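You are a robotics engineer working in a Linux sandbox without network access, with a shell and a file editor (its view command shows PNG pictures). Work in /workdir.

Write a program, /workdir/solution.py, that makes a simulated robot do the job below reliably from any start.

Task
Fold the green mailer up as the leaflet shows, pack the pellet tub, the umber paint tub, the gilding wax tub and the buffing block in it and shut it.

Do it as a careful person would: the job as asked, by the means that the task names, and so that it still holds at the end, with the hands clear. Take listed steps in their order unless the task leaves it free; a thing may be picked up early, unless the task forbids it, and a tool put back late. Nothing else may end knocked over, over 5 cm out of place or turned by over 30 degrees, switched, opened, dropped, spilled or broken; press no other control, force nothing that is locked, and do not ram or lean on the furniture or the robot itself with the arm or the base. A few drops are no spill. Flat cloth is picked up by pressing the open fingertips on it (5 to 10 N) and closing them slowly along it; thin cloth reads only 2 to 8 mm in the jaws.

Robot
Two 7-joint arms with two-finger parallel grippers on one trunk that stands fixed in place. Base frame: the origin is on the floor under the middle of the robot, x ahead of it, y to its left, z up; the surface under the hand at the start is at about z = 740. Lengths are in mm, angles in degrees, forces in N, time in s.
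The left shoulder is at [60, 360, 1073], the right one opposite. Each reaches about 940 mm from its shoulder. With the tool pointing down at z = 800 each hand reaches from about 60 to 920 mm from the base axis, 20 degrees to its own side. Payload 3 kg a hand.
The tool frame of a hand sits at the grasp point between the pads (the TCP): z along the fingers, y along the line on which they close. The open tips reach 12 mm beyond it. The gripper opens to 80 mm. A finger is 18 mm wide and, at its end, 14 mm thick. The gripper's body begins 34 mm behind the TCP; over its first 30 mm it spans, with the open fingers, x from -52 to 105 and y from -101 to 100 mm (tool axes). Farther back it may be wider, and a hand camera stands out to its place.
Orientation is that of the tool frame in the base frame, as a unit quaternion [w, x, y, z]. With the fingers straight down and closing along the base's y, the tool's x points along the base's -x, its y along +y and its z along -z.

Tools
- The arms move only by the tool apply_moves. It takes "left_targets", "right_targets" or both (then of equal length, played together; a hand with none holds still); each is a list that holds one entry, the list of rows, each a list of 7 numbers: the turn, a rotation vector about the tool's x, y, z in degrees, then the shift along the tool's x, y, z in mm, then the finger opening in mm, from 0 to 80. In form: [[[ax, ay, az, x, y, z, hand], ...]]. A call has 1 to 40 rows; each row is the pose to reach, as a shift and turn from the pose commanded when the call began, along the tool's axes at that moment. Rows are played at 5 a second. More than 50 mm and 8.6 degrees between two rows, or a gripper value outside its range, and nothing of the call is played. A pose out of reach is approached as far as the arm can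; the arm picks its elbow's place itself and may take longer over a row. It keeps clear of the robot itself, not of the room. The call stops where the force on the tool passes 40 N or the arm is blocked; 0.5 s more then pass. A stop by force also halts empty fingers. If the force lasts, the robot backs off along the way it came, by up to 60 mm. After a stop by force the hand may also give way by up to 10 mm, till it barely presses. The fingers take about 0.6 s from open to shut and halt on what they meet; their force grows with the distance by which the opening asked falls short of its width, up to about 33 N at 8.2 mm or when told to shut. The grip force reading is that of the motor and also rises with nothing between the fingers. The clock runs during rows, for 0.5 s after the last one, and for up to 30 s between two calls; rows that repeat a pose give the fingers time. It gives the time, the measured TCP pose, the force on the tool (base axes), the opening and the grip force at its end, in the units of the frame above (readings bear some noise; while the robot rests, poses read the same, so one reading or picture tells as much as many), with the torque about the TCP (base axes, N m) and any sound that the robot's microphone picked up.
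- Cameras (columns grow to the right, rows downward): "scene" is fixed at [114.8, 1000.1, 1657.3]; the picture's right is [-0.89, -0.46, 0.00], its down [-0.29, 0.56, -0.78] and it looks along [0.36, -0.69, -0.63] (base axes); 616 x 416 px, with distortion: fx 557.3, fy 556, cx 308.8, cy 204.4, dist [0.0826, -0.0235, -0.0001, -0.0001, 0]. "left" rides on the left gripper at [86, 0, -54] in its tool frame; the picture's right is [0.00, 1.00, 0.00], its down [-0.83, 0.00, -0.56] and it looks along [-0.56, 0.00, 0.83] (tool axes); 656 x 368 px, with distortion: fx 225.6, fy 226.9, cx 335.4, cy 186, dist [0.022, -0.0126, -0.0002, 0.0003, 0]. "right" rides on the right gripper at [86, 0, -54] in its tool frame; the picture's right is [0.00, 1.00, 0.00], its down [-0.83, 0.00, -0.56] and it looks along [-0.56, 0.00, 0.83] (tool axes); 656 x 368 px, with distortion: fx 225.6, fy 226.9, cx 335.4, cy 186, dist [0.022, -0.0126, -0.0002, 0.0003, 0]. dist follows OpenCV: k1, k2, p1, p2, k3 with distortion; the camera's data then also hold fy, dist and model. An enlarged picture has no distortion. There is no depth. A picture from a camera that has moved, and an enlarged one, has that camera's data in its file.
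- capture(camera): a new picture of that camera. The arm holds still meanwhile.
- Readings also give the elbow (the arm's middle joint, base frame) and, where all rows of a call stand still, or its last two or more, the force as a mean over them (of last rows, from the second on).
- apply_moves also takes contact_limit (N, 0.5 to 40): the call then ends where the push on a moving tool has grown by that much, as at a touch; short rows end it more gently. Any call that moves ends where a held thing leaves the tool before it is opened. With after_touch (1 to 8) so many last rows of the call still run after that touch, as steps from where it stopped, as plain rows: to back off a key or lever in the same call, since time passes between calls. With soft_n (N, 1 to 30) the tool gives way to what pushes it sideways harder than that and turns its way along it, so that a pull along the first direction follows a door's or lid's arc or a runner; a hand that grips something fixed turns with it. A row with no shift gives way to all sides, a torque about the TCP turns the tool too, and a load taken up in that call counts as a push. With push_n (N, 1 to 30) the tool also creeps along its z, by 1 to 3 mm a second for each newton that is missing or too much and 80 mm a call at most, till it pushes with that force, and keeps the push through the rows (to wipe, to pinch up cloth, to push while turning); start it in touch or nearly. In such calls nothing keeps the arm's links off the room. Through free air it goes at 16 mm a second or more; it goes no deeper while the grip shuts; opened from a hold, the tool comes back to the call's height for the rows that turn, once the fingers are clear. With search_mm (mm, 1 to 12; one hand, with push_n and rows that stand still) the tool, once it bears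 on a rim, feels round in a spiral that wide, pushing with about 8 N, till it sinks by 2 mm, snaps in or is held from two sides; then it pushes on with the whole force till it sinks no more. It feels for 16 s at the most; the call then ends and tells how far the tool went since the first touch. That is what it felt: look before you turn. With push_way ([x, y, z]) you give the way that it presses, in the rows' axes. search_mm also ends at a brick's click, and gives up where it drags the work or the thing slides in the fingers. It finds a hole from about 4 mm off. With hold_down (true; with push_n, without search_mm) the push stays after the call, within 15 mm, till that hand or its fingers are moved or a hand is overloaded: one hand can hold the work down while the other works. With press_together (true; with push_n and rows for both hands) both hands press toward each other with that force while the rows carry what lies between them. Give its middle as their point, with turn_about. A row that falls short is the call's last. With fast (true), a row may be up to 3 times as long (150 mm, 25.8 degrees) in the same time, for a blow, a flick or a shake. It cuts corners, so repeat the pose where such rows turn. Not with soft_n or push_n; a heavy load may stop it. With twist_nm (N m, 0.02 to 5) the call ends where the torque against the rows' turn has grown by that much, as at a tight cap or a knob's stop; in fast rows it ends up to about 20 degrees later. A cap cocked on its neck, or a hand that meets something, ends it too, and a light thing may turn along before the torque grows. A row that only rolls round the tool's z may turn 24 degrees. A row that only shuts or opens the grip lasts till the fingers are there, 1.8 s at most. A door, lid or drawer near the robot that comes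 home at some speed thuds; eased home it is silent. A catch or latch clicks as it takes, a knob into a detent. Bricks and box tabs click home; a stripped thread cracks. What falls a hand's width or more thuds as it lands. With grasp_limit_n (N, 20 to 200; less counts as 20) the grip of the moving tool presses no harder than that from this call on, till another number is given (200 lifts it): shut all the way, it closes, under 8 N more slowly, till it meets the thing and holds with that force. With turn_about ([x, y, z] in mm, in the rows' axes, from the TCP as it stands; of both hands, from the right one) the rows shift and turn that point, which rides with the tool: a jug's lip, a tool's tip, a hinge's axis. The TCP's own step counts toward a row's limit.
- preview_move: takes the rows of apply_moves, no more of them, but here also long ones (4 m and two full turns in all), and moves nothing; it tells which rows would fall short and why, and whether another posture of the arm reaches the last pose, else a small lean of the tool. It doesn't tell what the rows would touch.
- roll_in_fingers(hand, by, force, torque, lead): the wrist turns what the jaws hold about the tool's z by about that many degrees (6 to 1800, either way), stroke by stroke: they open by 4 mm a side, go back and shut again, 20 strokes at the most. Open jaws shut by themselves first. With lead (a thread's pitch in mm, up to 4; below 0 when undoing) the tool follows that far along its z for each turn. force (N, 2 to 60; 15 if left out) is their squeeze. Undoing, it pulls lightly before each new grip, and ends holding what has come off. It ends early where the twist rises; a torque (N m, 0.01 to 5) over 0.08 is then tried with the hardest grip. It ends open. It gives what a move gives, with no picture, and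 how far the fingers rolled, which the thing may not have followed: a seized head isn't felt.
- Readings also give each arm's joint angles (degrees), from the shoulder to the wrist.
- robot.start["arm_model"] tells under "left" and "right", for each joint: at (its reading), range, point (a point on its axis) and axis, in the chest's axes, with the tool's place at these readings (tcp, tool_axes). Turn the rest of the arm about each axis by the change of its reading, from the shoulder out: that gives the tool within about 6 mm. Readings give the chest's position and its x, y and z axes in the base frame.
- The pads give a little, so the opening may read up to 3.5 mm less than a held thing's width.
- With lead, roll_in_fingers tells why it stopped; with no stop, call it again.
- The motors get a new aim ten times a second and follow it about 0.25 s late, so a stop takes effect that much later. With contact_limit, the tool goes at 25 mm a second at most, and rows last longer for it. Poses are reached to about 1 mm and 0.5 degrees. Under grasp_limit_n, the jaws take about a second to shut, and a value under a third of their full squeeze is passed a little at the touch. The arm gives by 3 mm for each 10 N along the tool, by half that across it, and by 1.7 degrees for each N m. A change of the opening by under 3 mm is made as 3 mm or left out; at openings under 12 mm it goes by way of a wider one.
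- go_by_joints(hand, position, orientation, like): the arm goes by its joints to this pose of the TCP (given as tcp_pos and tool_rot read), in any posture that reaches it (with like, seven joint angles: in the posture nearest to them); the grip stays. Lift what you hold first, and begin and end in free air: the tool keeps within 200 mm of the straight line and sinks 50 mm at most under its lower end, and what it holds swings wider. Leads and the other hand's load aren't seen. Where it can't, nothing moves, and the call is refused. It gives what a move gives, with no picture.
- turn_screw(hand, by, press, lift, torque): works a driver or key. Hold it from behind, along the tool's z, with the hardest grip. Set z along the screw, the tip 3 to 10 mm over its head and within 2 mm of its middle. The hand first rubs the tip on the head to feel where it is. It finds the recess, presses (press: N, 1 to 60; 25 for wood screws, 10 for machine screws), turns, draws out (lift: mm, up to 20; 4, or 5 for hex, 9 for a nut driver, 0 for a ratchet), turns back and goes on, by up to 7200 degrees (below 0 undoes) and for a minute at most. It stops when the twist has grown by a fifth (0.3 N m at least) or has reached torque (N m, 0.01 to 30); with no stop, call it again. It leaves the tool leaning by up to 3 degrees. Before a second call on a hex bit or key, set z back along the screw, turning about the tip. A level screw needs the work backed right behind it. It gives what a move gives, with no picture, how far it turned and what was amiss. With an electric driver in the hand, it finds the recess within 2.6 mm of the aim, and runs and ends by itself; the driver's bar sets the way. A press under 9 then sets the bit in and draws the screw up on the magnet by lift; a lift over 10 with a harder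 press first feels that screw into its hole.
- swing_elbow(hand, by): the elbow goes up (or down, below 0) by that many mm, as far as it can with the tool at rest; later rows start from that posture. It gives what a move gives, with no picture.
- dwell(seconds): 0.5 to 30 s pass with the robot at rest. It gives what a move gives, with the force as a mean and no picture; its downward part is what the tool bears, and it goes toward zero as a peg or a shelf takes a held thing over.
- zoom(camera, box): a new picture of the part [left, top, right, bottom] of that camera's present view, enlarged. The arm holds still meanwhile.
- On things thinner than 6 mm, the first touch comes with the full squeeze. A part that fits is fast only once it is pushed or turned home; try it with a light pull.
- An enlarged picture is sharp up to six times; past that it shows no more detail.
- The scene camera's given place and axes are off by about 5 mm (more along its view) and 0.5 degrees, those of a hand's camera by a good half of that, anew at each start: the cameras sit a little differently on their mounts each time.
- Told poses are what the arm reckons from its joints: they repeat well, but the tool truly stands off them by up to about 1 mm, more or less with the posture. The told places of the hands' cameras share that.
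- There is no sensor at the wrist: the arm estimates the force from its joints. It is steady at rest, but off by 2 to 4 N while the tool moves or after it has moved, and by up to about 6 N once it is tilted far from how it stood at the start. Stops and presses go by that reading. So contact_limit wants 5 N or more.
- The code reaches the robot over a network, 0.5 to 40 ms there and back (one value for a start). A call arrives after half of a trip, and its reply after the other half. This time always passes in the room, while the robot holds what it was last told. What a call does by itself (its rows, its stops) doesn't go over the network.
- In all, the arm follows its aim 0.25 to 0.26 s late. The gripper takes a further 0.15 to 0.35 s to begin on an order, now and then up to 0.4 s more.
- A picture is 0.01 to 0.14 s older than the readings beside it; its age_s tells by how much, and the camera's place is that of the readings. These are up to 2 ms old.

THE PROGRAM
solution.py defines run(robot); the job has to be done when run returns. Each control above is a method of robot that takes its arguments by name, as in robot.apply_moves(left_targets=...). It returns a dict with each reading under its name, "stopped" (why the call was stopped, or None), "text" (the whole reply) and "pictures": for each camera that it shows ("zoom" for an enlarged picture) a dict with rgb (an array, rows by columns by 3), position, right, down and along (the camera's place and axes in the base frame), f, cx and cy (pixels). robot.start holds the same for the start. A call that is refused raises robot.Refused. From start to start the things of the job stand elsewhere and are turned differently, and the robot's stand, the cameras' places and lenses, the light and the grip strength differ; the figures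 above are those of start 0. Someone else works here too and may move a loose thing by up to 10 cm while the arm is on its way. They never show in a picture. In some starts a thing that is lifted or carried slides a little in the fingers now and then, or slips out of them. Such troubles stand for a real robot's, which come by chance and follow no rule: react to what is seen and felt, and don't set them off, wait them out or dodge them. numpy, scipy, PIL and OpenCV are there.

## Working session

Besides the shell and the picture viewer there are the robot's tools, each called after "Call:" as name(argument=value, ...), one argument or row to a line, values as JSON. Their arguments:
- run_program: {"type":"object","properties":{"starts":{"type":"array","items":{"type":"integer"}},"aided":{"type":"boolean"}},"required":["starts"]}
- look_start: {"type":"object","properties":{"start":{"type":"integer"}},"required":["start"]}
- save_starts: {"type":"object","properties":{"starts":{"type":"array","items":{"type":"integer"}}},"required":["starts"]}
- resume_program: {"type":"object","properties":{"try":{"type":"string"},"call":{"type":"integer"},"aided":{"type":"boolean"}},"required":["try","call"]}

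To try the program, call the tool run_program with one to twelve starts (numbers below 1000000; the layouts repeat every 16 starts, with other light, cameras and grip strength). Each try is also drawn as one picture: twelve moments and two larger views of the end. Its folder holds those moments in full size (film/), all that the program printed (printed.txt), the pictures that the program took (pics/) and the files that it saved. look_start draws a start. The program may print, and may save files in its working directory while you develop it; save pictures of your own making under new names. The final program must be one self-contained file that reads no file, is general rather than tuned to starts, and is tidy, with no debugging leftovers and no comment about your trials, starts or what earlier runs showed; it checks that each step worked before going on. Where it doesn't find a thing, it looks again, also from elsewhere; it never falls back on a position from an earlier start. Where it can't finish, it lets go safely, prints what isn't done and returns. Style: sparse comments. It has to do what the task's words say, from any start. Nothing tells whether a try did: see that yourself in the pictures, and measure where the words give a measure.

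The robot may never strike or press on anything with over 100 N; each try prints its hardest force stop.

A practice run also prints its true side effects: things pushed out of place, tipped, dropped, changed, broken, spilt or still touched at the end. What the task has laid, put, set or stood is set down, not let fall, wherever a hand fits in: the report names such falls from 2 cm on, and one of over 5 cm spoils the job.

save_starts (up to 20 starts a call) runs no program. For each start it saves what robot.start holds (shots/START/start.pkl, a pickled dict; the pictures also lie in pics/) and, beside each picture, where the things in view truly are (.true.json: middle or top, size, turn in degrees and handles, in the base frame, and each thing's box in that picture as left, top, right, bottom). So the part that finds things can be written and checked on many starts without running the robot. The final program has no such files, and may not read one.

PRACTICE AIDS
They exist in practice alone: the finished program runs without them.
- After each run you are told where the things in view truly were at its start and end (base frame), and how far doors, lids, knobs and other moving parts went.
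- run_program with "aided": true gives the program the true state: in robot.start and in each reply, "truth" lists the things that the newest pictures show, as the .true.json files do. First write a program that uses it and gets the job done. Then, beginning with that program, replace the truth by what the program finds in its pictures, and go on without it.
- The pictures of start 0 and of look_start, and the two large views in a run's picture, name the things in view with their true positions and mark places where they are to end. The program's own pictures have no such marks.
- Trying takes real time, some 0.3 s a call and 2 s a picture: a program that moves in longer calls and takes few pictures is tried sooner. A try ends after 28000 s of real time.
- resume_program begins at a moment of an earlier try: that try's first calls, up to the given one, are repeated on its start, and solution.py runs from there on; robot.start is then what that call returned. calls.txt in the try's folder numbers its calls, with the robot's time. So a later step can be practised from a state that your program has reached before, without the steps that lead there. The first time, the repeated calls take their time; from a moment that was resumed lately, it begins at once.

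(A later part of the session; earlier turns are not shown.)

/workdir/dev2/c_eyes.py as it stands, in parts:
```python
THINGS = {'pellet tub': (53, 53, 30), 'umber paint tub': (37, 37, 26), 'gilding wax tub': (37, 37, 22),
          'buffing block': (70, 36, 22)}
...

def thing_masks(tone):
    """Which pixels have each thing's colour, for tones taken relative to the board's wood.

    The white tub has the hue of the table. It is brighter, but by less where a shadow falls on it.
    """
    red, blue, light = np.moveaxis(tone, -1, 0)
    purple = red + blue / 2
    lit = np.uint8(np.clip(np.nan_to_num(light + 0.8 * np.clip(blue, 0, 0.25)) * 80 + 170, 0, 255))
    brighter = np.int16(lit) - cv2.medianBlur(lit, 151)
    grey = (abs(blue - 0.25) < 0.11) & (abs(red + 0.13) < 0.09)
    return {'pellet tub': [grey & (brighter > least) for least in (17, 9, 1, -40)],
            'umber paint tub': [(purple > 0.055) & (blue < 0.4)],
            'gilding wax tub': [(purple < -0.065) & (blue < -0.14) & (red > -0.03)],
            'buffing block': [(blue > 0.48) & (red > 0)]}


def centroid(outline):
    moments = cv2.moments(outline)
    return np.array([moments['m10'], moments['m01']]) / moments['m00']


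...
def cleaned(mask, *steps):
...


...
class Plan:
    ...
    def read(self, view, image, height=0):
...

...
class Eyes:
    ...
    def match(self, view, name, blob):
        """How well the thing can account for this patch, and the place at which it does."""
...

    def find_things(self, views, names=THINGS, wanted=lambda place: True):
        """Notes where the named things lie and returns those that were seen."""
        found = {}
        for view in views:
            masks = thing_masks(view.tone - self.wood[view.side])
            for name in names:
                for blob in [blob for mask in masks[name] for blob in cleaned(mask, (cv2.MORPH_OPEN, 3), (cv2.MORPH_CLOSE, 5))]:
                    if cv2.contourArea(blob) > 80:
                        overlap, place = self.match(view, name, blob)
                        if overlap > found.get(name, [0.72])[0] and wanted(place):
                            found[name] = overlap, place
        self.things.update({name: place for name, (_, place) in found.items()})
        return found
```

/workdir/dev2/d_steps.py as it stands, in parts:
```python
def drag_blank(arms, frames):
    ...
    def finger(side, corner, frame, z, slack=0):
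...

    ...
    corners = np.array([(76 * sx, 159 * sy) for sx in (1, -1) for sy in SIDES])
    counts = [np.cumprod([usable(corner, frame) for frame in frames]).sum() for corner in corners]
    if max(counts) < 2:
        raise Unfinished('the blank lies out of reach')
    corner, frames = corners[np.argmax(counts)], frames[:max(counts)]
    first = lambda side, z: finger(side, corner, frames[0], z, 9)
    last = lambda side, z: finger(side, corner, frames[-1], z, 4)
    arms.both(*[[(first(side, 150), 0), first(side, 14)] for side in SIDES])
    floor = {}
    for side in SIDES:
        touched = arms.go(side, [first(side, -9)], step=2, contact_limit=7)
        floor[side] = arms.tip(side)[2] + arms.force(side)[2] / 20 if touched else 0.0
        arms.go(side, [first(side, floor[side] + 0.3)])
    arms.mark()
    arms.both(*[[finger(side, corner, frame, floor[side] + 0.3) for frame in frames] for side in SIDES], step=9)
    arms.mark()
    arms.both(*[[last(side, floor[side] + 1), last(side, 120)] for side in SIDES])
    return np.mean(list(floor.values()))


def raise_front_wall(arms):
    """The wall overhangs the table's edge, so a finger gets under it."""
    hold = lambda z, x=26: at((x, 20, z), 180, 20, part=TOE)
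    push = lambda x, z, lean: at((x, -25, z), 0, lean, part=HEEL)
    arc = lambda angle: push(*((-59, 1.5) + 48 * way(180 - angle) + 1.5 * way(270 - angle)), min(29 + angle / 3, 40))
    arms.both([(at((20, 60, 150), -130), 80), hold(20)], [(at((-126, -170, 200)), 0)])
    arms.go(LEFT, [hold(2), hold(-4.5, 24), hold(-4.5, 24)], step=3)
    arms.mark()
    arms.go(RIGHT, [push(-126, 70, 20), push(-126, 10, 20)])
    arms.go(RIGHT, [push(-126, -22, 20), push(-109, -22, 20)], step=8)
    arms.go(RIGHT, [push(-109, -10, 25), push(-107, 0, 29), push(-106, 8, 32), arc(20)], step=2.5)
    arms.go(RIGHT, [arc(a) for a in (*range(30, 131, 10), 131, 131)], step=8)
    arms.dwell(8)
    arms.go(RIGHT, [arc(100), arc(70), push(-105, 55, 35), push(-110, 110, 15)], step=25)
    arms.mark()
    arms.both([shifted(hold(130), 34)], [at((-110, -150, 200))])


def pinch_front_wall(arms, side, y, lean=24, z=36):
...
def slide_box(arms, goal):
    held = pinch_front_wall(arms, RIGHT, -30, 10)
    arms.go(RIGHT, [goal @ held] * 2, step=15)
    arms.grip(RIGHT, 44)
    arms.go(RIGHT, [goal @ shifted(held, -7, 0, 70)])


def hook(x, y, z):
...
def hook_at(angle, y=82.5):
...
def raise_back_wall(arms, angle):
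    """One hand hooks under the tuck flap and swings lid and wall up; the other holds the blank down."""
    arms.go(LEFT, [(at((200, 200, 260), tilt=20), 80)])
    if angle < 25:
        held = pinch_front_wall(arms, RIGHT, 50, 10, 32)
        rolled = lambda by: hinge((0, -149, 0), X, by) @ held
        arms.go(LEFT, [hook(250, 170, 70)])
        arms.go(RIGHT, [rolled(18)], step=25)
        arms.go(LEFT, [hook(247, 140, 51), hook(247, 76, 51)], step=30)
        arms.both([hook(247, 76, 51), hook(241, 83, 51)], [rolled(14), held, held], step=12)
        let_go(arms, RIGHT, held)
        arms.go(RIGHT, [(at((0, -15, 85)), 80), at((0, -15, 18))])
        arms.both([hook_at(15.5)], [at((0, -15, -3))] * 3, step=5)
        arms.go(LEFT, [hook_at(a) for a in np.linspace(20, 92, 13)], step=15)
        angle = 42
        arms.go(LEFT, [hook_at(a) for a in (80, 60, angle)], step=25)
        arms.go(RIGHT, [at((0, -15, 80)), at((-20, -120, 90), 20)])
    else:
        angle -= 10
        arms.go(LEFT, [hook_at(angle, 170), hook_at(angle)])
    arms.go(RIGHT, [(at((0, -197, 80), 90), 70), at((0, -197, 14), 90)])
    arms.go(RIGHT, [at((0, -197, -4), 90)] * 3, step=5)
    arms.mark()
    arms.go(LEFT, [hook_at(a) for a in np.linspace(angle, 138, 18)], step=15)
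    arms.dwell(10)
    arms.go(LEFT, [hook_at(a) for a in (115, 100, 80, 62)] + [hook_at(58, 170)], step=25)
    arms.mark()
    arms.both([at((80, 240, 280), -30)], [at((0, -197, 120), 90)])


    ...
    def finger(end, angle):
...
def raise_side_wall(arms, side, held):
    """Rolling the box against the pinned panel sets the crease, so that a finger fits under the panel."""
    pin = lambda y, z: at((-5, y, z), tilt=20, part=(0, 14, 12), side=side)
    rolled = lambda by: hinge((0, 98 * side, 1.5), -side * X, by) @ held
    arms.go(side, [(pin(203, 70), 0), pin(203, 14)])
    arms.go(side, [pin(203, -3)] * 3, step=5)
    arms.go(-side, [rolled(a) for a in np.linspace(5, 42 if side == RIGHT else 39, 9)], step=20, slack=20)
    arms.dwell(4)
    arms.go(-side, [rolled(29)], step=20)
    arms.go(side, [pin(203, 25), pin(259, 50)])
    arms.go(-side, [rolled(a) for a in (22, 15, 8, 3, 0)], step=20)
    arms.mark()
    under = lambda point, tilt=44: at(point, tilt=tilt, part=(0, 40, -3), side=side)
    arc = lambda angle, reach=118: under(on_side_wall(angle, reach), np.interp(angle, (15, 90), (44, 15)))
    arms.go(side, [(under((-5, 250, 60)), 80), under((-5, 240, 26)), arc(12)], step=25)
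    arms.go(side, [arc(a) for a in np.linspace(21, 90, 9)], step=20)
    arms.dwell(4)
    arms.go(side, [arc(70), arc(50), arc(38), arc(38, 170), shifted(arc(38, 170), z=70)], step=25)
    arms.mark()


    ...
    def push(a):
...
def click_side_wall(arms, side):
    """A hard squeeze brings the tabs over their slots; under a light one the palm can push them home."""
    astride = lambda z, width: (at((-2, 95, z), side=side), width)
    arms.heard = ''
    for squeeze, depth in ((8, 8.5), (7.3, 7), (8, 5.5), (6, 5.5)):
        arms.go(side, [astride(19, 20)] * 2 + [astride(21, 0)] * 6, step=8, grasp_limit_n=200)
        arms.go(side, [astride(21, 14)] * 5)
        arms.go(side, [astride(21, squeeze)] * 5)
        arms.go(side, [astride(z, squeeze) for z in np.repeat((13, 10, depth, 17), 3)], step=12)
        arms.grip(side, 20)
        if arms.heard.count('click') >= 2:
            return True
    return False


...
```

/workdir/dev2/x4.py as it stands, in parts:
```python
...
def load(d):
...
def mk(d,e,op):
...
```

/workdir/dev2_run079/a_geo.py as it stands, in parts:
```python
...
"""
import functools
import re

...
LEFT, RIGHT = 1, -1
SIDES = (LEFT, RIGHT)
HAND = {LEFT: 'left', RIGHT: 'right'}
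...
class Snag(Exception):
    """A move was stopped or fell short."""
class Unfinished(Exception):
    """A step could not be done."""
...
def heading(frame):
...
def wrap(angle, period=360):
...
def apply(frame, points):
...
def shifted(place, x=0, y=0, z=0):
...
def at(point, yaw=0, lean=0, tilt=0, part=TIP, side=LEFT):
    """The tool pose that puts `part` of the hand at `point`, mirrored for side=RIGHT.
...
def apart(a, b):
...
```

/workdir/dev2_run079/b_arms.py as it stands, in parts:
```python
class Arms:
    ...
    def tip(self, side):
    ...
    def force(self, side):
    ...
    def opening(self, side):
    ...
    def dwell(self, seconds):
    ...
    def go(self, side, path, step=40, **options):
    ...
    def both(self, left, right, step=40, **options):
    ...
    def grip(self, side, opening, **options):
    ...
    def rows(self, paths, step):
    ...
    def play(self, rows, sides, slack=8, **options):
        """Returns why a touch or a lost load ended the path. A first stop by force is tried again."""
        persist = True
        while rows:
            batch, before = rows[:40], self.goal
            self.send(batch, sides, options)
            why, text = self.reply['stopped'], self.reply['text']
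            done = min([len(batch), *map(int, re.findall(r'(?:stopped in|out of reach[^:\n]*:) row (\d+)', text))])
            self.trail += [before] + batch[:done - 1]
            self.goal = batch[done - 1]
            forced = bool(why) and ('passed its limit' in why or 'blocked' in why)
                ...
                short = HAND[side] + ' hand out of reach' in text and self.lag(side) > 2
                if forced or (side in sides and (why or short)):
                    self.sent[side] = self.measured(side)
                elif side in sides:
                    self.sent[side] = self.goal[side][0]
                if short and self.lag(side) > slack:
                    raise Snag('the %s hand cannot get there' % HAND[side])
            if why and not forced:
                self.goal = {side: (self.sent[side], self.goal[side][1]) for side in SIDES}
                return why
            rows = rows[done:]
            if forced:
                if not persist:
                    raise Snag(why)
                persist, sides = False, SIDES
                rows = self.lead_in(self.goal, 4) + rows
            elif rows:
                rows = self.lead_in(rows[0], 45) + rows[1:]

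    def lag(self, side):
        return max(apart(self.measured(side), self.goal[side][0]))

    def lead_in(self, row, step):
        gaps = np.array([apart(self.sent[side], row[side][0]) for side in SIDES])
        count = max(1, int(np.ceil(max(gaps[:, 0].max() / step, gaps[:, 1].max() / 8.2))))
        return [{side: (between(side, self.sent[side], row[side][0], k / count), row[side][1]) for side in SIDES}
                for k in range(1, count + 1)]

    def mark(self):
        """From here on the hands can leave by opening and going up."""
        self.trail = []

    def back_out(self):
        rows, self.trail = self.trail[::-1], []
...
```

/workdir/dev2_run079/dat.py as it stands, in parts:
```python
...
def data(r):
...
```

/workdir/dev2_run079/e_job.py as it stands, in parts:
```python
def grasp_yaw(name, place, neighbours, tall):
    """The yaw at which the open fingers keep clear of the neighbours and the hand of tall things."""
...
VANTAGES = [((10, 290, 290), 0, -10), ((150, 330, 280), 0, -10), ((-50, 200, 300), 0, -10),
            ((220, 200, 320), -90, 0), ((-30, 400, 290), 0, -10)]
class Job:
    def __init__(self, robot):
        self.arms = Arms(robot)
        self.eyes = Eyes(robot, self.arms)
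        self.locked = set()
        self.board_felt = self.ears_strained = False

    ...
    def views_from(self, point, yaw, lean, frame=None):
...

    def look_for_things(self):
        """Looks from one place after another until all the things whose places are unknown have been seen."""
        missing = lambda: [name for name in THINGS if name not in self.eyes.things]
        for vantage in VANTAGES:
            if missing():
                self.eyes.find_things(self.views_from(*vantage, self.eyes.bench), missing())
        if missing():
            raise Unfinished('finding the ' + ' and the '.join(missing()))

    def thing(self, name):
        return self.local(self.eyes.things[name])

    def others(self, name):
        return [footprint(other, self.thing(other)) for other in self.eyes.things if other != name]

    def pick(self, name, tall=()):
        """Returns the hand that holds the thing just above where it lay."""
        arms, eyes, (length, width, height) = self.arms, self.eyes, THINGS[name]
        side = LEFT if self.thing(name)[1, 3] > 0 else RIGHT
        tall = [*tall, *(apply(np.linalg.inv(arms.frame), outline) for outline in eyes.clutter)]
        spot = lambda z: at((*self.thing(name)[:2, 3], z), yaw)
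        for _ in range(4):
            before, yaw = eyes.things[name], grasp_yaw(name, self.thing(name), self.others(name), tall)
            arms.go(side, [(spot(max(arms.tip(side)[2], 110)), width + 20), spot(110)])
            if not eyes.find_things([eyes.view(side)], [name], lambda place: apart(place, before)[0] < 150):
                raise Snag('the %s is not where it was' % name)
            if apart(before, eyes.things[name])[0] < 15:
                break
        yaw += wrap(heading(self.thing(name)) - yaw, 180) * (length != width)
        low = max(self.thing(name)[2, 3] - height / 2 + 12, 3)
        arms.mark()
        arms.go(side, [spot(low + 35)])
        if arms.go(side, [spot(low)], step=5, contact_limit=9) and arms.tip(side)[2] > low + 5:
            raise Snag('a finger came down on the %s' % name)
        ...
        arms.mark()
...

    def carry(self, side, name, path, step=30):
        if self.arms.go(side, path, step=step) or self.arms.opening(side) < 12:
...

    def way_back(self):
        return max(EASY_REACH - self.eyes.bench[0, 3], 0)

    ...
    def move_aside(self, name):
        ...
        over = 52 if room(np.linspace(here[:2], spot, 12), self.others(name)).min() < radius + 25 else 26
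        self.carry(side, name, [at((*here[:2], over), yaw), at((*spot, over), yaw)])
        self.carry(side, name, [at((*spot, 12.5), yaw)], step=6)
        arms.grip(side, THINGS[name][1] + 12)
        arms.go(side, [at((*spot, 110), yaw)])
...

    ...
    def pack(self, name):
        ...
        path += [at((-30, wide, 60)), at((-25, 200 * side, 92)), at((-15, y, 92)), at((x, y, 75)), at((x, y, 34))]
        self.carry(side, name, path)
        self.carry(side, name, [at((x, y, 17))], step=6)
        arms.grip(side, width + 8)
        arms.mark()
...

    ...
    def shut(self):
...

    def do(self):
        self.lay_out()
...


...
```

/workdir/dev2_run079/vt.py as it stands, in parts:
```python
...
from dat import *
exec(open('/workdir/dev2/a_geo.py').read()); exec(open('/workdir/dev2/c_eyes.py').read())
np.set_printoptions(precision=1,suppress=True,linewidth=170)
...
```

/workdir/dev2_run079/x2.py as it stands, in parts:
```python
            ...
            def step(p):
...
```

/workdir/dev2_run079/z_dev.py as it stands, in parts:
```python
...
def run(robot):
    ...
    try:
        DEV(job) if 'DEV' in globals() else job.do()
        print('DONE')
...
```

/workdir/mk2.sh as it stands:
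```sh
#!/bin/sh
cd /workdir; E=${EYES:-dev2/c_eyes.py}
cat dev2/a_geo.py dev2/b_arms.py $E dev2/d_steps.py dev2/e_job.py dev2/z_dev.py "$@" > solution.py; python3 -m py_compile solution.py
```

```bash
cd /workdir && grep -h "click_side.*stopped" runs/079*/log.txt runs/080*/log.txt | cut -c1-250; grep -c "click_side" runs/079*/log.txt runs/080*/log.txt | tr '\n' ' '; echo; grep -h "limit at" runs/079*/log.txt | cut -c1-250;  grep -h "shut_lid" runs/080_start29/log.txt runs/080_start10/log.txt | cut -c1-250; for d in runs/080*; do grep EYE $d/log.txt | tail -1; done
```

```text
209 click_side_wall:891 M[1,0,2] y-0 LIW=96 LWT=85 TAB[91.74,0.84] TAB[90.44,1.28] l[0,95,15]F[1,0,1]w10  >> heard: click,click | stopped in row 8 (left hand): the force on the tool passed its limit at 40 N
177 click_side_wall:891 M[-1,-1,2] y-0 LIW=96 LWT=84 TAB[91.65,0.91] TAB[90.48,1.46] l[-1,95,15]F[1,1,0]w10  >> heard: click,click | stopped in row 10 (left hand): the force on the tool passed its limit at 40 N
206 click_side_wall:891 M[0,1,1] y0 LIW=95 LWT=85 TAB[91.64,0.83] TAB[90.47,1.42] l[-1,96,15]F[0,0,2]w10  >> heard: click,click | stopped in row 10 (left hand): the force on the tool passed its limit at 40 N
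runs/079_start0/log.txt:10 runs/079_start1/log.txt:11 runs/079_start12/log.txt:10 runs/079_start2/log.txt:15 runs/080_start10/log.txt:10 runs/080_start11/log.txt:10 runs/080_start14/log.txt:10 runs/080_start20/log.txt:10 runs/080_start21/log.txt:10 runs/080_start22/log.txt:10 runs/080_start25/log.txt:15 runs/080_start29/log.txt:10 runs/080_start3/log.txt:11 runs/080_start31/log.txt:20 runs/080_start7/log.txt:10 runs/080_start8/log.txt:11 
74 raise_back_wall:767 M[-3,-1,2] y0 t1 BW=9 L=7 l[247,42,70]F[0,0,0]w80 r[1,-15,4]F[-2,-1,3]w80  >> stopped in row 6 (right hand): the force on the tool passed its limit at 40 N
209 click_side_wall:891 M[1,0,2] y-0 LIW=96 LWT=85 TAB[91.74,0.84] TAB[90.44,1.28] l[0,95,15]F[1,0,1]w10  >> heard: click,click | stopped in row 8 (left hand): the force on the tool passed its limit at 40 N
326 shut_lid:997 M[0,0,0] y1 l[83,0,45]F[3,-2,2]w0 r[-110,-120,220]F[3,-2,-1]w60
327 shut_lid:999 M[-2,0,0] y1 L=55 l[72,-1,38]F[4,-1,0]w0 r[-73,-10,130]F[0,-1,0]w60
328 shut_lid:1000 M[-1,0,0] y1 TF=116 l[73,0,38]F[8,-2,-2]w0 r[-50,-9,85]F[-4,-1,1]w60
329 shut_lid:1002 M[3,0,0] y1 L=68 TF=106 l[79,-1,31]F[7,-1,8]w0 r[-57,-10,69]F[-2,1,2]w60
330 shut_lid:1003 M[0,0,0] y1 L=69 TF=103 l[78,0,27]F[6,-2,4]w0 r[-116,-10,79]F[1,-1,0]w60
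331 shut_lid:1005 M[-1,0,0] y1 L=75 TF=101 l[81,-1,24]F[1,-2,3]w0
332 shut_lid:1005 M[-1,0,0] y1 L=81 TF=97 l[83,0,21]F[2,-1,3]w0
333 shut_lid:1005 M[-1,0,0] y1 L=87 TF=93 l[85,0,18]F[1,-1,3]w0
334 shut_lid:1005 M[-1,0,0] y1 L=91 TF=89 l[86,0,16]F[2,-2,4]w0
335 shut_lid:1009 M[-1,0,0] y1
336 shut_lid:1011 M[-1,0,0] y1 l[113,-1,146]F[2,-1,1]w0 r[-110,-120,220]F[3,-1,0]w60
328 shut_lid:997 M[1,1,1] y-0 LIW=91 l[82,0,46]F[0,-1,0]w0 r[-110,-120,220]F[1,0,-1]w60
329 shut_lid:999 M[-1,1,1] y-0 L=55 l[72,0,38]F[0,0,0]w0 r[-73,-9,130]F[1,0,-2]w60
330 shut_lid:1000 M[0,1,1] y-0 TF=114 r[-50,-10,86]F[-4,0,-2]w60
331 shut_lid:1002 M[4,0,1] y-0 L=68 TF=104 l[79,0,30]F[4,0,4]w0 r[-57,-10,69]F[-3,1,0]w60
332 shut_lid:1003 M[1,1,1] y-0 r[-117,-10,78]F[0,0,-1]w60
333 shut_lid:1005 M[1,1,1] y-0 L=75 TF=101 l[81,-1,23]F[0,0,3]w0
334 shut_lid:1005 M[0,1,1] y-0 L=81 TF=98 l[82,0,20]F[-1,0,3]w0
335 shut_lid:1005 M[0,1,1] y-0 L=86 TF=93 l[84,0,18]F[-1,1,3]w0
336 shut_lid:1005 M[0,1,1] y-0 L=91 TF=89 l[85,0,16]F[0,-1,3]w0
337 shut_lid:1009 M[0,1,1] y-0
338 shut_lid:1011 M[0,1,1] y-0 l[112,0,147]F[-1,0,0]w0 r[-110,-120,220]F[1,0,-2]w60
341 EYE True 0.92 at[525.7,30.2,-0.8] err[-1.3,-0.8,0.2] BW=89/91 LLW=100/96 L=96/91 RLW=104/95 TF=82/89
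333 EYE True 0.89 at[524.1,-25.1,-0.8] err[-1.9,-1.1,0.2] BW=89/91 LLW=100/96 L=97/89 RLW=104/94 TF=81/90
326 EYE True 0.92 at[531.0,81.9,0.1] err[-1.0,0.9,0.1] BW=89/91 LLW=99/94 L=98/90 RLW=103/96 TF=80/90
350 EYE True 0.89 at[528.0,66.8,-4.5] err[-1.0,-1.2,0.5] BW=89/91 LLW=100/95 L=98/91 RLW=102/94 TF=80/88
402 EYE True 0.90 at[538.4,14.4,-5.3] err[-0.6,-0.6,-0.3] BW=89/91 LLW=100/95 L=97/91 RLW=103/95 TF=81/88
324 EYE True 0.86 at[521.3,-23.9,-2.3] err[-1.7,0.1,-0.3] BW=88/91 LLW=100/96 L=97/91 RLW=99/95 TF=82/88
370 EYE True 0.89 at[532.5,101.3,-2.2] err[-0.5,0.3,-0.2] BW=89/91 LLW=101/96 L=98/90 RLW=105/96 TF=80/90
339 EYE True 0.85 at[528.3,50.6,-1.5] err[-0.7,-0.4,-0.5] BW=89/91 LLW=99/95 L=99/91 RLW=102/95 TF=80/89
318 EYE True 0.87 at[527.3,99.6,-2.8] err[-0.7,-0.4,0.2] BW=89/91 LLW=100/96 L=103/91 RLW=103/94 TF=88/89
387 EYE True 0.84 at[537.4,102.0,-5.1] err[0.4,-1.0,-0.1] BW=89/91 LLW=100/96 L=103/89 RLW=104/96 TF=88/90
330 EYE True 0.89 at[526.5,125.4,-1.5] err[-0.5,0.4,0.5] BW=89/91 LLW=100/94 L=103/91 RLW=103/96 TF=88/89
493 EYE True 0.89 at[518.1,70.8,-1.2] err[-0.9,-0.2,-0.2] BW=89/89
```

```bash
cd /workdir && python3 - <<'E'
def sub(f,*pairs):
    s=open(f).read()
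    for a,b in pairs:
        assert s.count(a)==1,(f,a,s.count(a))
        s=s.replace(a,b)
    open(f,'w').write(s)

s=open('dev2/c_eyes.py').read()
sub('dev2/c_eyes.py',(s[s.index("    def find_things"):],'''    def find_things(self, views, names=THINGS, wanted=lambda place: True):
        """Notes where the named things lie; returns (how well it matched, place) for those that were seen."""
        found = {}
        for view in views:
            for name, least, mask in thing_masks(view.tone - self.wood[view.side]):
                blobs = cleaned(mask, (cv2.MORPH_OPEN, 3), (cv2.MORPH_CLOSE, 5)) if name in names else []
                for overlap, place in [self.match(view, name, blob) for blob in blobs if cv2.contourArea(blob) > 80]:
                    if overlap > max(least, found.get(name, [0])[0]) and wanted(place):
                        found[name] = overlap, place
        self.things.update({name: place for name, (_, place) in found.items()})
        return found
'''),(s[s.index("def thing_masks"):s.index("def centroid")],'''def thing_masks(tone):
    """Lists (name, least match to accept, pixels of its colour), for tones taken relative to the board's wood."""
    red, blue, light = np.moveaxis(tone, -1, 0)
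    purple = red + blue / 2
    # The white tub has the table's hue. It is brighter, but by less where a shadow falls on it.
    grey = (abs(blue - 0.25) < 0.11) & (abs(red + 0.13) < 0.09)
    lit = np.uint8(np.clip(np.nan_to_num(light + 0.8 * np.clip(blue, 0, 0.25)) * 80 + 170, 0, 255))
    brighter = np.int16(lit) - cv2.medianBlur(lit, 151)
    return [('pellet tub', 0.75, grey & (brighter > 17)),
            *[('pellet tub', 0.88, grey & (brighter > margin)) for margin in (9, 1, -40)],
            ('umber paint tub', 0.72, (purple > 0.055) & (blue < 0.4)),
            ('gilding wax tub', 0.72, (purple < -0.065) & (blue < -0.14) & (red > -0.03)),
            ('buffing block', 0.72, (blue > 0.48) & (red > 0))]


'''))

sub('dev2/b_arms.py',
('''        """Returns why a touch or a lost load ended the path. A first stop by force is tried again."""
''','''        """Returns whether a touch ended the path. A first stop by force is tried again."""
'''),
('''                self.goal = {side: (self.sent[side], self.goal[side][1]) for side in SIDES}
                return why
''','''                self.goal = {side: (self.sent[side], self.goal[side][1]) for side in SIDES}
                if 'left the tool' in why:
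                    self.lose(LEFT if '(left hand)' in why else RIGHT)
                return True
'''),
('''                rows = self.lead_in(rows[0], 45) + rows[1:]

    def lag''','''                rows = self.lead_in(rows[0], 45) + rows[1:]
        return False

    def carry(self, side, path, thickness=0.5, **options):
        """Like `go`, for a hand that holds something at least that thick."""
        if self.opening(side) > thickness:
            self.go(side, path, **options)
        if self.opening(side) <= thickness:
            self.lose(side)

    def lose(self, side):
        """What fell may lie on the way that the hand came, so the hand will not go back along it."""
        self.trail = [{**row, side: self.goal[side]} for row in self.trail if row[-side] is not self.goal[-side]]
        raise Snag('it slipped out of the %s hand' % HAND[side])

    def lag'''))

sub('dev2/d_steps.py',
('''    floor = {}
    for side in SIDES:
        touched = arms.go(side, [first(side, -9)], step=2, contact_limit=7)
        floor[side] = arms.tip(side)[2] + arms.force(side)[2] / 20 if touched else 0.0
        arms.go(side, [first(side, floor[side] + 0.3)])
    arms.mark()
    arms.both(*[[finger(side, corner, frame, floor[side] + 0.3) for frame in frames] for side in SIDES], step=9)
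    arms.mark()
    arms.both(*[[last(side, floor[side] + 1), last(side, 120)] for side in SIDES])
    return np.mean(list(floor.values()))
''','''    felt = {}
    for side in SIDES:
        if arms.go(side, [first(side, -9)], step=2, contact_limit=7) and arms.tip(side)[2] > -5:
            felt[side] = arms.tip(side)[2] + arms.force(side)[2] / 20
        arms.go(side, [first(side, felt.get(side, 1) + 0.3)])
    board = np.mean(list(felt.values()) or 0.0)
    height = {side: felt.get(side, board + 0.6) + 0.3 for side in SIDES}
    arms.mark()
    arms.both(*[[finger(side, corner, frame, height[side]) for frame in frames] for side in SIDES], step=9)
    arms.mark()
    arms.both(*[[last(side, height[side] + 0.7), last(side, 120)] for side in SIDES])
    return board
'''),
('''    arms.dwell(8)
    arms.go(RIGHT, [arc(100), arc(70), push(-105, 55, 35), push(-110, 110, 15)], step=25)
    arms.mark()
    arms.both([shifted(hold(130), 34)], [at((-110, -150, 200))])
''','''    arms.dwell(8)
    arms.mark()
    arms.go(RIGHT, [arc(100), arc(70), push(-105, 55, 35), push(-110, 110, 15)], step=25, slack=30)
    arms.mark()
    arms.both([shifted(hold(130), 34)], [at((-110, -150, 200))], slack=30)
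'''),
("    arms.go(RIGHT, [goal @ held] * 2, step=15)\n","    arms.carry(RIGHT, [goal @ held] * 2, step=15)\n"),
("        arms.go(RIGHT, [rolled(18)], step=25)\n","        arms.carry(RIGHT, [rolled(18)], step=25)\n"),
('''        arms.both([hook(247, 76, 51), hook(241, 83, 51)], [rolled(14), held, held], step=12)
''','''        arms.check_hold(RIGHT)
        arms.both([hook(247, 76, 51), hook(241, 83, 51)], [rolled(14), held, held], step=12)
'''),
("        arms.both([hook_at(15.5)], [at((0, -15, -3))] * 3, step=5)\n","        arms.both([hook_at(15.5)], [at((0, -15, -3))] * 3, step=3.5)\n"),
("    arms.go(RIGHT, [at((0, -197, -4), 90)] * 3, step=5)\n","    arms.go(RIGHT, [at((0, -197, -4), 90)] * 3, step=3)\n"),
("    arms.go(side, [pin(203, -3)] * 3, step=5)\n","    arms.go(side, [pin(203, -3)] * 3, step=3.5)\n"),
("    arms.go(-side, [rolled(a) for a in np.linspace(5, 42","    arms.carry(-side, [rolled(a) for a in np.linspace(5, 42"),
("    arms.go(-side, [rolled(29)], step=20)\n","    arms.carry(-side, [rolled(29)], step=20)\n"),
("    arms.go(-side, [rolled(a) for a in (22, 15, 8, 3, 0)], step=20)\n","    arms.carry(-side, [rolled(a) for a in (22, 15, 8, 3, 0)], step=20)\n"),
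('''    arms.heard = ''
    for squeeze''','''    clicked = lambda: arms.heard.count('click') >= 2
    arms.heard = ''
    for squeeze'''),
('''        arms.go(side, [astride(z, squeeze) for z in np.repeat((13, 10, depth, 17), 3)], step=12)
        arms.grip(side, 20)
        if arms.heard.count('click') >= 2:
''','''        arms.go(side, [astride(z, squeeze) for z in np.repeat((13, 10), 3)], step=12)
        if not clicked():
            arms.go(side, [astride(depth, squeeze)] * 3)
        arms.go(side, [astride(17, squeeze)] * 3 + [astride(17, 20)] * 3)
        if clicked():
'''))
s=open('dev2/b_arms.py').read()
sub('dev2/b_arms.py',(s[s.index("    def carry"):s.index("    def lose")],'''    def carry(self, side, path, **options):
        self.check_hold(side)
        self.go(side, path, **options)
        self.check_hold(side)

    def check_hold(self, side):
        if self.opening(side) < 0.5:
            self.lose(side)

'''))

s=open('dev2/e_job.py').read()
sub('dev2/e_job.py',
(s[s.index("    def look_for_things"):s.index("    def thing(self")],'''    def look_for_things(self):
        """Looks from one place after another until the things whose places are unknown have been seen clearly."""
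        doubtful, views = [name for name in THINGS if name not in self.eyes.things], []
        for vantage in self.vantages:
            if doubtful:
                views += self.views_from(*vantage, self.eyes.bench)
                found = self.eyes.find_things(views, doubtful)
                doubtful = [name for name in doubtful if found.get(name, [0])[0] < 0.8]
        missing = [name for name in THINGS if name not in self.eyes.things]
        if missing:
            raise Unfinished('finding the ' + ' and the '.join(missing))

'''),
("        self.locked = set()\n","        self.vantages = list(VANTAGES)\n        self.locked = set()\n"),
(s[s.index("    def pick(self"):s.index("    def way_back")],'''    def hover(self, side, name, yaw):
        """Looks at the thing from above and returns how far it lies from where it was thought to be."""
        arms, eyes, before = self.arms, self.eyes, self.eyes.things[name]
        spot = lambda z: at((*self.thing(name)[:2, 3], z), yaw)
        for z in (110, 190):
            arms.go(side, [(spot(max(arms.tip(side)[2], z)), THINGS[name][1] + 20), spot(z)])
            if eyes.find_things([eyes.view(side)], [name], lambda place: apart(place, before)[0] < 150):
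                return apart(before, eyes.things[name])[0]
        self.vantages.append(self.vantages.pop(0))
        raise Snag('the %s is not where it was' % name)

    def pick(self, name, tall=()):
        """Returns the hand that holds the thing just above where it lay."""
        arms, eyes, (length, width, height) = self.arms, self.eyes, THINGS[name]
        side = LEFT if self.thing(name)[1, 3] > 0 else RIGHT
        tall = [*tall, *(apply(np.linalg.inv(arms.frame), outline) for outline in eyes.clutter)]
        for _ in range(4):
            yaw = grasp_yaw(name, self.thing(name), self.others(name), tall)
            if self.hover(side, name, yaw) < 15:
                break
        yaw += wrap(heading(self.thing(name)) - yaw, 180) * (length != width)
        x, y, middle = self.thing(name)[:3, 3]
        spot = lambda z: at((x, y, max(middle - height / 2 + 12, 3) + z), yaw)
        arms.mark()
        arms.go(side, [spot(35)])
        if arms.go(side, [spot(0)], step=5, contact_limit=9) and apart(arms.place(side), spot(0))[0] > 5:
            raise Snag('a finger came down on the %s' % name)
        arms.grip(side, 0, grasp_limit_n=20)
        if not height - 6 < arms.opening(side) < width + 6:
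            raise Snag('the %s is not between the fingers' % name)
        arms.mark()
        arms.carry(side, [spot(14)], step=30)
        del eyes.things[name]
        return side

'''),
("        self.carry(side, name, [at((*here[:2], over), yaw), at((*spot, over), yaw)])\n        self.carry(side, name, [at((*spot, 12.5), yaw)], step=6)\n",
 "        arms.carry(side, [at((*here[:2], over), yaw), at((*spot, over), yaw)], step=30)\n        arms.carry(side, [at((*spot, 12.5), yaw)], step=6)\n"),
("        self.carry(side, name, path)\n        self.carry(side, name, [at((x, y, 17))], step=6)\n",
 "        arms.carry(side, path, step=30)\n        arms.carry(side, [at((x, y, 17))], step=6)\n"),
(s[s.index("    def do(self)"):],'''    def stages(self):
        return [('laying the blank out', self.lay_out), ('folding the mailer', self.fold_box),
                ('packing it', self.fill_box), ('shutting it', self.close_box)]


def run(robot):
    job = Job(robot)
    stages = job.stages()
    try:
        while stages:
            stages[0][1]()
            del stages[0]
    except (Snag, Unfinished, robot.Refused) as trouble:
        print('Not done: %s. The trouble: %s.' % (', '.join(what for what, _ in stages), trouble))
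        with contextlib.suppress(Snag):
            job.arms.back_out()
    else:
        print('The mailer is folded, packed and shut.')
'''))
sub('dev2/a_geo.py',("import functools\n","import contextlib\nimport functools\n"))
sub('dev2/z_dev.py',("DEV(job) if 'DEV' in globals() else job.do()","DEV(job) if 'DEV' in globals() else [step() for _, step in job.stages()]"))
E
grep -h "pick:\|pack:" runs/080_start20/log.txt | sed -n 1,22p | cut -c1-200
```

```text
13 pick:1135 M[54,-19,2] y5 r[52,-284,110]F[1,0,1]w57
15 pick:1143 M[54,-19,2] y5 r[55,-284,47]F[0,0,0]w57
16 pick:1144 M[54,-19,2] y5 r[55,-284,12]F[0,0,2]w57
17 pick:1146 M[54,-19,2] y5 r[55,-284,12]F[0,0,2]w36
18 pick:1150 M[54,-19,2] y5 pai[51,-284,27] r[55,-284,26]F[-1,-1,-1]w36
209 pick:1135 M[1,0,1] y-0 l[134,160,110]F[-1,0,-2]w73
211 pick:1143 M[1,0,1] y-0 l[136,155,47]F[-1,-1,-1]w73
212 pick:1144 M[1,0,4] y-0 t2 l[136,155,12]F[-1,0,-1]w73
213 pick:1146 M[2,0,3] y-0 t2 l[136,155,12]F[-1,0,-1]w53
214 pick:1150 M[3,1,1] y-1 pel[136,158,29] l[136,154,26]F[-1,-1,-2]w53
215 pack:1305 M[3,1,1] y-1 pel[-5,28,36] l[-1,28,34]F[0,0,-2]w53
216 pack:1306 M[3,1,1] y-1 pel[-5,28,19] l[-1,28,16]F[0,0,-2]w53
217 pack:1307 M[3,1,1] y-1 l[0,29,16]F[0,0,-1]w61
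218 pack:1311 M[6,2,1] y-1 pel[30,43,18] l[-5,49,17]F[-2,0,-3]w24
219 pack:1313 M[6,2,1] y-1 l[-10,48,17]F[-2,0,-3]w24
220 pack:1314 M[6,2,1] y-1 l[-13,49,75]F[-2,0,0]w24
226 pick:1135 M[0,0,1] y0 r[69,-277,111]F[1,0,1]w57
228 pick:1143 M[0,0,1] y0 r[70,-277,48]F[1,0,0]w57
229 pick:1144 M[0,0,1] y0 r[70,-277,12]F[0,1,1]w57
230 pick:1146 M[0,0,1] y0 r[70,-277,12]F[0,1,1]w37
231 pick:1150 M[0,0,1] y0 pai[66,-276,27] r[70,-277,27]F[0,0,-2]w37
232 pack:1305 M[0,0,1] y0 pai[66,-303,13] r[17,-291,59]F[0,1,1]w16  >> stopped in row 5 (right hand): the held thing left the tool
```

```bash
cd /workdir && python3 - <<'E'
s=open('dev2/b_arms.py').read()
a="""        self.trail = [{**row, side: self.goal[side]} for row in self.trail if row[-side] is not self.goal[-side]]
"""
b="""        self.trail = [{**row, side: self.goal[side]} for row in self.trail
                      if max(apart(row[-side][0], self.goal[-side][0])) > 3]
"""
assert a in s
open('dev2/b_arms.py','w').write(s.replace(a,b))
E
./mk2.sh && python3 -c "import solution" && rm -f log.txt; cd dev2 && cat > x7.py <<'E'
from x4 import *
import collections
R=collections.defaultdict(list)
for r in sorted(os.path.basename(p) for a in sys.argv[1:] for p in glob.glob('/workdir/runs/%s*'%a)):
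    D=pickle.load(open('/workdir/runs/'+r+'/data.pkl','rb'))
    for i,d in enumerate(D):
        if d['tag'] not in ('pick','hover','look_for_things','look_into_box') or 'eyes' not in d: continue
        if r=='080_start8' and d['call']>280: continue
        e=load(d); V=[mk(dict(q,pic=dict(q['pic'],rgb=cv2.imdecode(q['pic']['rgb'],1))),e,70 if d['tag'] in('pick','hover') else 80) for q in ([D[i-1],d] if d['tag']=='look_for_things' else [d])]
        for n,(o,p) in e.find_things(V).items():
            if n in d['truth']:
                er=np.linalg.norm(p[:2,3]-d['truth'][n]['centre'][:2]); R[d['tag'],n].append((o,er))
                if er>10 and d['tag']=='look_for_things': print(r,d['call'],n,round(o,2),round(er))
for k,v in sorted(R.items()): v=np.array(v); print(k,len(v),np.percentile(v[:,0],[0,5,50]).round(2).tolist(),(v[:,0]<.8).sum(),np.percentile(v[:,1],[50,95,100]).round(1).tolist())
E
python3 x7.py 079 080
```

```text
('look_for_things', 'buffing block') 92 [0.82, 0.83, 0.89] 0 [3.2, 6.9, 8.7]
('look_for_things', 'gilding wax tub') 76 [0.82, 0.84, 0.88] 0 [2.9, 5.2, 6.8]
('look_for_things', 'pellet tub') 92 [0.83, 0.9, 0.95] 0 [1.5, 4.3, 8.2]
('look_for_things', 'umber paint tub') 76 [0.76, 0.84, 0.92] 1 [2.3, 4.3, 7.8]
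('look_into_box', 'buffing block') 42 [0.75, 0.76, 0.87] 7 [4.0, 29.1, 31.9]
('look_into_box', 'gilding wax tub') 46 [0.77, 0.84, 0.89] 1 [2.5, 6.6, 8.6]
('look_into_box', 'pellet tub') 68 [0.85, 0.88, 0.94] 0 [3.0, 6.8, 7.2]
('look_into_box', 'umber paint tub') 48 [0.75, 0.83, 0.94] 2 [2.4, 5.0, 9.2]
('pick', 'buffing block') 48 [0.77, 0.82, 0.92] 3 [2.7, 6.4, 7.2]
('pick', 'gilding wax tub') 34 [0.79, 0.86, 0.93] 1 [2.6, 7.0, 9.5]
('pick', 'pellet tub') 33 [0.79, 0.87, 0.95] 2 [2.0, 9.0, 16.5]
('pick', 'umber paint tub') 33 [0.72, 0.76, 0.95] 3 [2.3, 11.9, 53.4]
```

Call:
run_program(
  starts=[7,20,8,21,22,36,45,47,51,57,58,64],
  aided=true,
)

```text
start 7: the program ran to its end; ended at 801 s after 441 calls; force stops 5, the hardest at 74 N; side effects: none; picture: runs/081_start7/film.png
truly, at the start (base frame, mm): green mailer middle [513.0, 140.0, 750.0], turned -91.0 degrees; pellet tub middle [639.0, 423.0, 764.0], turned -138.0 degrees; green mailer inside top [517.0, 140.0, 752.0], turned -91.0 degrees; umber paint tub middle [620.0, -238.0, 758.0], turned -57.0 degrees; gilding wax tub middle [525.0, -160.0, 760.0], turned 175.0 degrees; buffing block middle [660.0, -86.0, 760.0], turned -131.0 degrees; dial thermometer middle [688.0, -405.0, 801.0], turned -90.0 degrees; green mailer left back ear middle [601.0, 260.0, 750.0], turned to 0.0 degrees (shut 90.0, open 0.0); green mailer left wall top middle [515.0, 300.0, 750.0], turned to -0.0 degrees (shut 90.0, open 0.0); green mailer left outer wall middle [515.0, 268.0, 750.0], turned to 0.0 degrees (shut 90.0, open 0.0); green mailer left inner wall middle [515.0, 332.0, 750.0], turned to -0.0 degrees (shut 90.0, open 0.0); green mailer left lid wing middle [690.0, 246.0, 750.0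], turned to 0.0 degrees (shut 90.0, open 0.0); green mailer left front ear middle [428.0, 263.0, 750.0], turned to -0.0 degrees (shut 90.0, open 0.0); green mailer back wall middle [601.0, 139.0, 750.0], turned to -0.0 degrees (shut 90.0, open 0.0); packing board middle [636.0, 123.0, 744.0], turned -91.0 degrees; green mailer lid middle [687.0, 138.0, 750.0], turned to 0.0 degrees (shut 90.0, open 0.0)
truly, at the end (base frame, mm): green mailer middle [535.0, 77.0, 750.0], turned -91.0 degrees; pellet tub middle [567.0, 129.0, 767.0], turned -139.0 degrees; green mailer inside top [539.0, 77.0, 752.0], turned -91.0 degrees; umber paint tub middle [569.0, 81.0, 765.0], turned -65.0 degrees; gilding wax tub middle [506.0, 124.0, 763.0], turned 174.0 degrees; buffing block middle [510.0, -40.0, 760.0], turned 179.0 degrees; green mailer tuck flap middle [596.0, 76.0, 949.0], turned to -0.1 degrees (shut 90.0, open 0.0); green mailer left lid wing middle [597.0, 184.0, 867.0], turned to 0.4 degrees (shut 90.0, open 0.0); green mailer right lid wing middle [593.0, -32.0, 867.0], turned to 0.5 degrees (shut 90.0, open 0.0); green mailer left wall top middle [537.0, 172.0, 809.0], turned to 80.5 degrees (shut 90.0, open 0.0); green mailer right wall top middle [533.0, -18.0, 808.0], turned to 92.4 degrees (shut 90.0, open 0.0); green mailer lid middle [595.0, 76.0, 866.0], turned to -0.3 degrees (shut 90.0, open 0.0); green mailer left outer wall middle [537.0, 176.0, 780.0], turned to 89.6 degrees (shut 90.0, open 0.0); green mailer right outer wall middle [533.0, -21.0, 780.0], turned to 89.5 degrees (shut 90.0, open 0.0); green mailer left inner wall middle [537.0, 168.0, 781.0], turned to 98.7 degrees (shut 90.0, open 0.0); green mailer right inner wall middle [533.0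, -14.0, 780.0], turned to 86.8 degrees (shut 90.0, open 0.0)
truly, parts that move: green mailer left back ear turns from 90 (shut) to 0 (open) degrees: 0 at the start, -1.2 to 133.7 on the way, 89.5 at the end; green mailer left wall top turns from 90 (shut) to 0 (open) degrees: -0 at the start, -0 to 99.2 on the way, 80.5 at the end; green mailer left outer wall turns from 90 (shut) to 0 (open) degrees: 0 at the start, 0 to 90.4 on the way, 89.6 at the end; green mailer left inner wall turns from 90 (shut) to 0 (open) degrees: -0 at the start, -0 to 107.5 on the way, 98.7 at the end; green mailer left lid wing turns from 90 (shut) to 0 (open) degrees: 0 at the start, 0 to 0.5 on the way, 0.4 at the end; green mailer left front ear turns from 90 (shut) to 0 (open) degrees: -0 at the start, -0 to 139.1 on the way, 89.5 at the end; green mailer back wall turns from 90 (shut) to 0 (open) degrees: -0 at the start, -0.4 to 89.6 on the way, 89.6 at the end; green mailer lid turns from 90 (shut) to 0 (open) degrees: 0 at the start, -0.7 to 11.1 on the way, -0.3 at the end
packing the buffing block: it slipped out of the right hand
packing the buffing block: the buffing block is not between the fingers
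packing the buffing block: the buffing block is not between the fingers
packing the buffing block: the buffing block is not between the fingers
packing the buffing block: the buffing block is not between the fingers
packing the buffing block: the buffing block is not between the fingers
packing the buffing block: the buffing block is not between the fingers
packing the buffing block: the buffing block is not between the fingers
packing the buffing block: the buffing block is not between the fingers
Not done: packing the buffing block at call 441

start 20: the program ran to its end; ended at 685 s after 324 calls; force stops 3, the hardest at 44 N; side effects: none; picture: runs/081_start20/film.png
truly, at the start (base frame, mm): green mailer middle [530.0, 54.0, 750.0], turned -85.0 degrees; pellet tub middle [661.0, 312.0, 764.0], turned -17.0 degrees; green mailer inside top [534.0, 54.0, 752.0], turned -85.0 degrees; umber paint tub middle [527.0, -209.0, 762.0], turned -76.0 degrees; gilding wax tub middle [552.0, -366.0, 751.0], turned -49.0 degrees; buffing block middle [725.0, -234.0, 760.0], turned 176.0 degrees; green mailer right inner wall middle [546.0, -137.0, 750.0], turned to -0.0 degrees (shut 90.0, open 0.0); green mailer right wall top middle [543.0, -106.0, 750.0], turned to -0.0 degrees (shut 90.0, open 0.0); green mailer right front ear middle [454.0, -74.0, 750.0], turned to -0.0 degrees (shut 90.0, open 0.0); green mailer right outer wall middle [541.0, -73.0, 750.0], turned to 0.0 degrees (shut 90.0, open 0.0); green mailer left back ear middle [607.0, 181.0, 750.0], turned to 0.0 degrees (shut 90.0, open 0.0); dial thermometer middle [688.0, -455.0, 801.0], turned -90.0 degrees; green mailer left inner wall middle [515.0, 245.0, 750.0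], turned to -0.0 degrees (shut 90.0, open 0.0); green mailer left wall top middle [517.0, 213.0, 750.0], turned to -0.0 degrees (shut 90.0, open 0.0); green mailer left outer wall middle [520.0, 181.0, 750.0], turned to 0.0 degrees (shut 90.0, open 0.0); green mailer left lid wing middle [696.0, 176.0, 750.0], turned to 0.0 degrees (shut 90.0, open 0.0)
truly, at the end (base frame, mm): green mailer left wall top middle [516.0, 178.0, 809.0], turned to 89.7 degrees (shut 90.0, open 0.0); green mailer right wall top middle [516.0, -12.0, 809.0], turned to 83.7 degrees (shut 90.0, open 0.0); green mailer left lid wing middle [516.0, 168.0, 785.0], turned to 94.9 degrees (shut 90.0, open 0.0); green mailer right lid wing middle [516.0, -2.0, 785.0], turned to 96.6 degrees (shut 90.0, open 0.0); green mailer left outer wall middle [516.0, 181.0, 780.0], turned to 89.5 degrees (shut 90.0, open 0.0); green mailer right outer wall middle [516.0, -16.0, 780.0], turned to 89.6 degrees (shut 90.0, open 0.0); green mailer left inner wall middle [516.0, 174.0, 780.0], turned to 89.6 degrees (shut 90.0, open 0.0); green mailer right inner wall middle [516.0, -9.0, 781.0], turned to 95.6 degrees (shut 90.0, open 0.0); green mailer lid middle [517.0, 83.0, 806.0], turned to 91.1 degrees (shut 90.0, open 0.0); green mailer front wall middle [457.0, 83.0, 779.0], turned to 89.3 degrees (shut 90.0, open 0.0); green mailer back wall middle [575.0, 83.0, 780.0], turned to 91.1 degrees (shut 90.0, open 0.0)
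truly, parts that move: green mailer right inner wall turns from 90 (shut) to 0 (open) degrees: -0 at the start, -0 to 108.9 on the way, 95.6 at the end; green mailer right wall top turns from 90 (shut) to 0 (open) degrees: -0 at the start, -0.1 to 99.3 on the way, 83.7 at the end; green mailer right front ear turns from 90 (shut) to 0 (open) degrees: -0 at the start, -0 to 138.8 on the way, 89.5 at the end; green mailer right outer wall turns from 90 (shut) to 0 (open) degrees: 0 at the start, -0.1 to 90.4 on the way, 89.6 at the end; green mailer left back ear turns from 90 (shut) to 0 (open) degrees: 0 at the start, -1.2 to 139.6 on the way, 89.5 at the end; green mailer left inner wall turns from 90 (shut) to 0 (open) degrees: -0 at the start, -0 to 107.6 on the way, 89.6 at the end; green mailer left wall top turns from 90 (shut) to 0 (open) degrees: -0 at the start, -0.1 to 99.2 on the way, 89.7 at the end; green mailer left outer wall turns from 90 (shut) to 0 (open) degrees: 0 at the start, -0.2 to 90.4 on the way, 89.5 at the end
raising the right wall: stopped in row 5 (left hand): the force on the tool passed its limit at 40 N (the readings are from after the stop); the commanded pose is now the measured one
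DONE

start 8: the program ran to its end; ended at 704 s after 350 calls; force stops 0; side effects: none; picture: runs/081_start8/film.png
truly, at the start (base frame, mm): green mailer middle [506.0, 107.0, 750.0], turned -101.0 degrees; pellet tub middle [674.0, 305.0, 764.0], turned 100.0 degrees; green mailer inside top [510.0, 106.0, 752.0], turned -101.0 degrees; umber paint tub middle [479.0, -182.0, 762.0], turned -18.0 degrees; gilding wax tub middle [552.0, -297.0, 751.0], turned 5.0 degrees; buffing block middle [594.0, -167.0, 760.0], turned -169.0 degrees; green mailer left outer wall middle [530.0, 232.0, 750.0], turned to 0.0 degrees (shut 90.0, open 0.0); green mailer left wall top middle [536.0, 264.0, 750.0], turned to -0.0 degrees (shut 90.0, open 0.0); green mailer left front ear middle [444.0, 243.0, 750.0], turned to -0.0 degrees (shut 90.0, open 0.0); green mailer left inner wall middle [542.0, 295.0, 750.0], turned to -0.0 degrees (shut 90.0, open 0.0); green mailer left back ear middle [614.0, 210.0, 750.0], turned to 0.0 degrees (shut 90.0, open 0.0); green mailer front wall middle [420.0, 124.0, 750.0], turned to 0.0 degrees (shut 90.0, open 0.0); green mailer back wall middle [593.0, 90.0, 750.0], turned to -0.0 degrees (shut 90.0, open 0.0); packing board middle [580.0, 75.0, 744.0], turned -90.0 degrees; dial thermometer middle [638.0, -455.0, 801.0], turned -90.0 degrees; green mailer left lid wing middle [699.0, 180.0, 750.0], turned to 0.0 degrees (shut 90.0, open 0.0)
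truly, at the end (base frame, mm): green mailer left wall top middle [532.0, 171.0, 808.0], turned to 90.9 degrees (shut 90.0, open 0.0); green mailer right wall top middle [525.0, -19.0, 809.0], turned to 79.8 degrees (shut 90.0, open 0.0); green mailer left lid wing middle [532.0, 161.0, 785.0], turned to 95.1 degrees (shut 90.0, open 0.0); green mailer left outer wall middle [532.0, 175.0, 780.0], turned to 89.5 degrees (shut 90.0, open 0.0); green mailer right lid wing middle [526.0, -9.0, 785.0], turned to 95.7 degrees (shut 90.0, open 0.0); green mailer left inner wall middle [532.0, 167.0, 780.0], turned to 88.4 degrees (shut 90.0, open 0.0); green mailer right outer wall middle [525.0, -22.0, 780.0], turned to 89.6 degrees (shut 90.0, open 0.0); green mailer right inner wall middle [525.0, -15.0, 781.0], turned to 99.4 degrees (shut 90.0, open 0.0); green mailer lid middle [529.0, 76.0, 806.0], turned to 91.3 degrees (shut 90.0, open 0.0); green mailer front wall middle [469.0, 78.0, 779.0], turned to 89.3 degrees (shut 90.0, open 0.0); green mailer back wall middle [587.0, 74.0, 780.0], turned to 91.0 degrees (shut 90.0, open 0.0); packing board middle [580.0, 75.0, 744.0], turned -90.0 degrees
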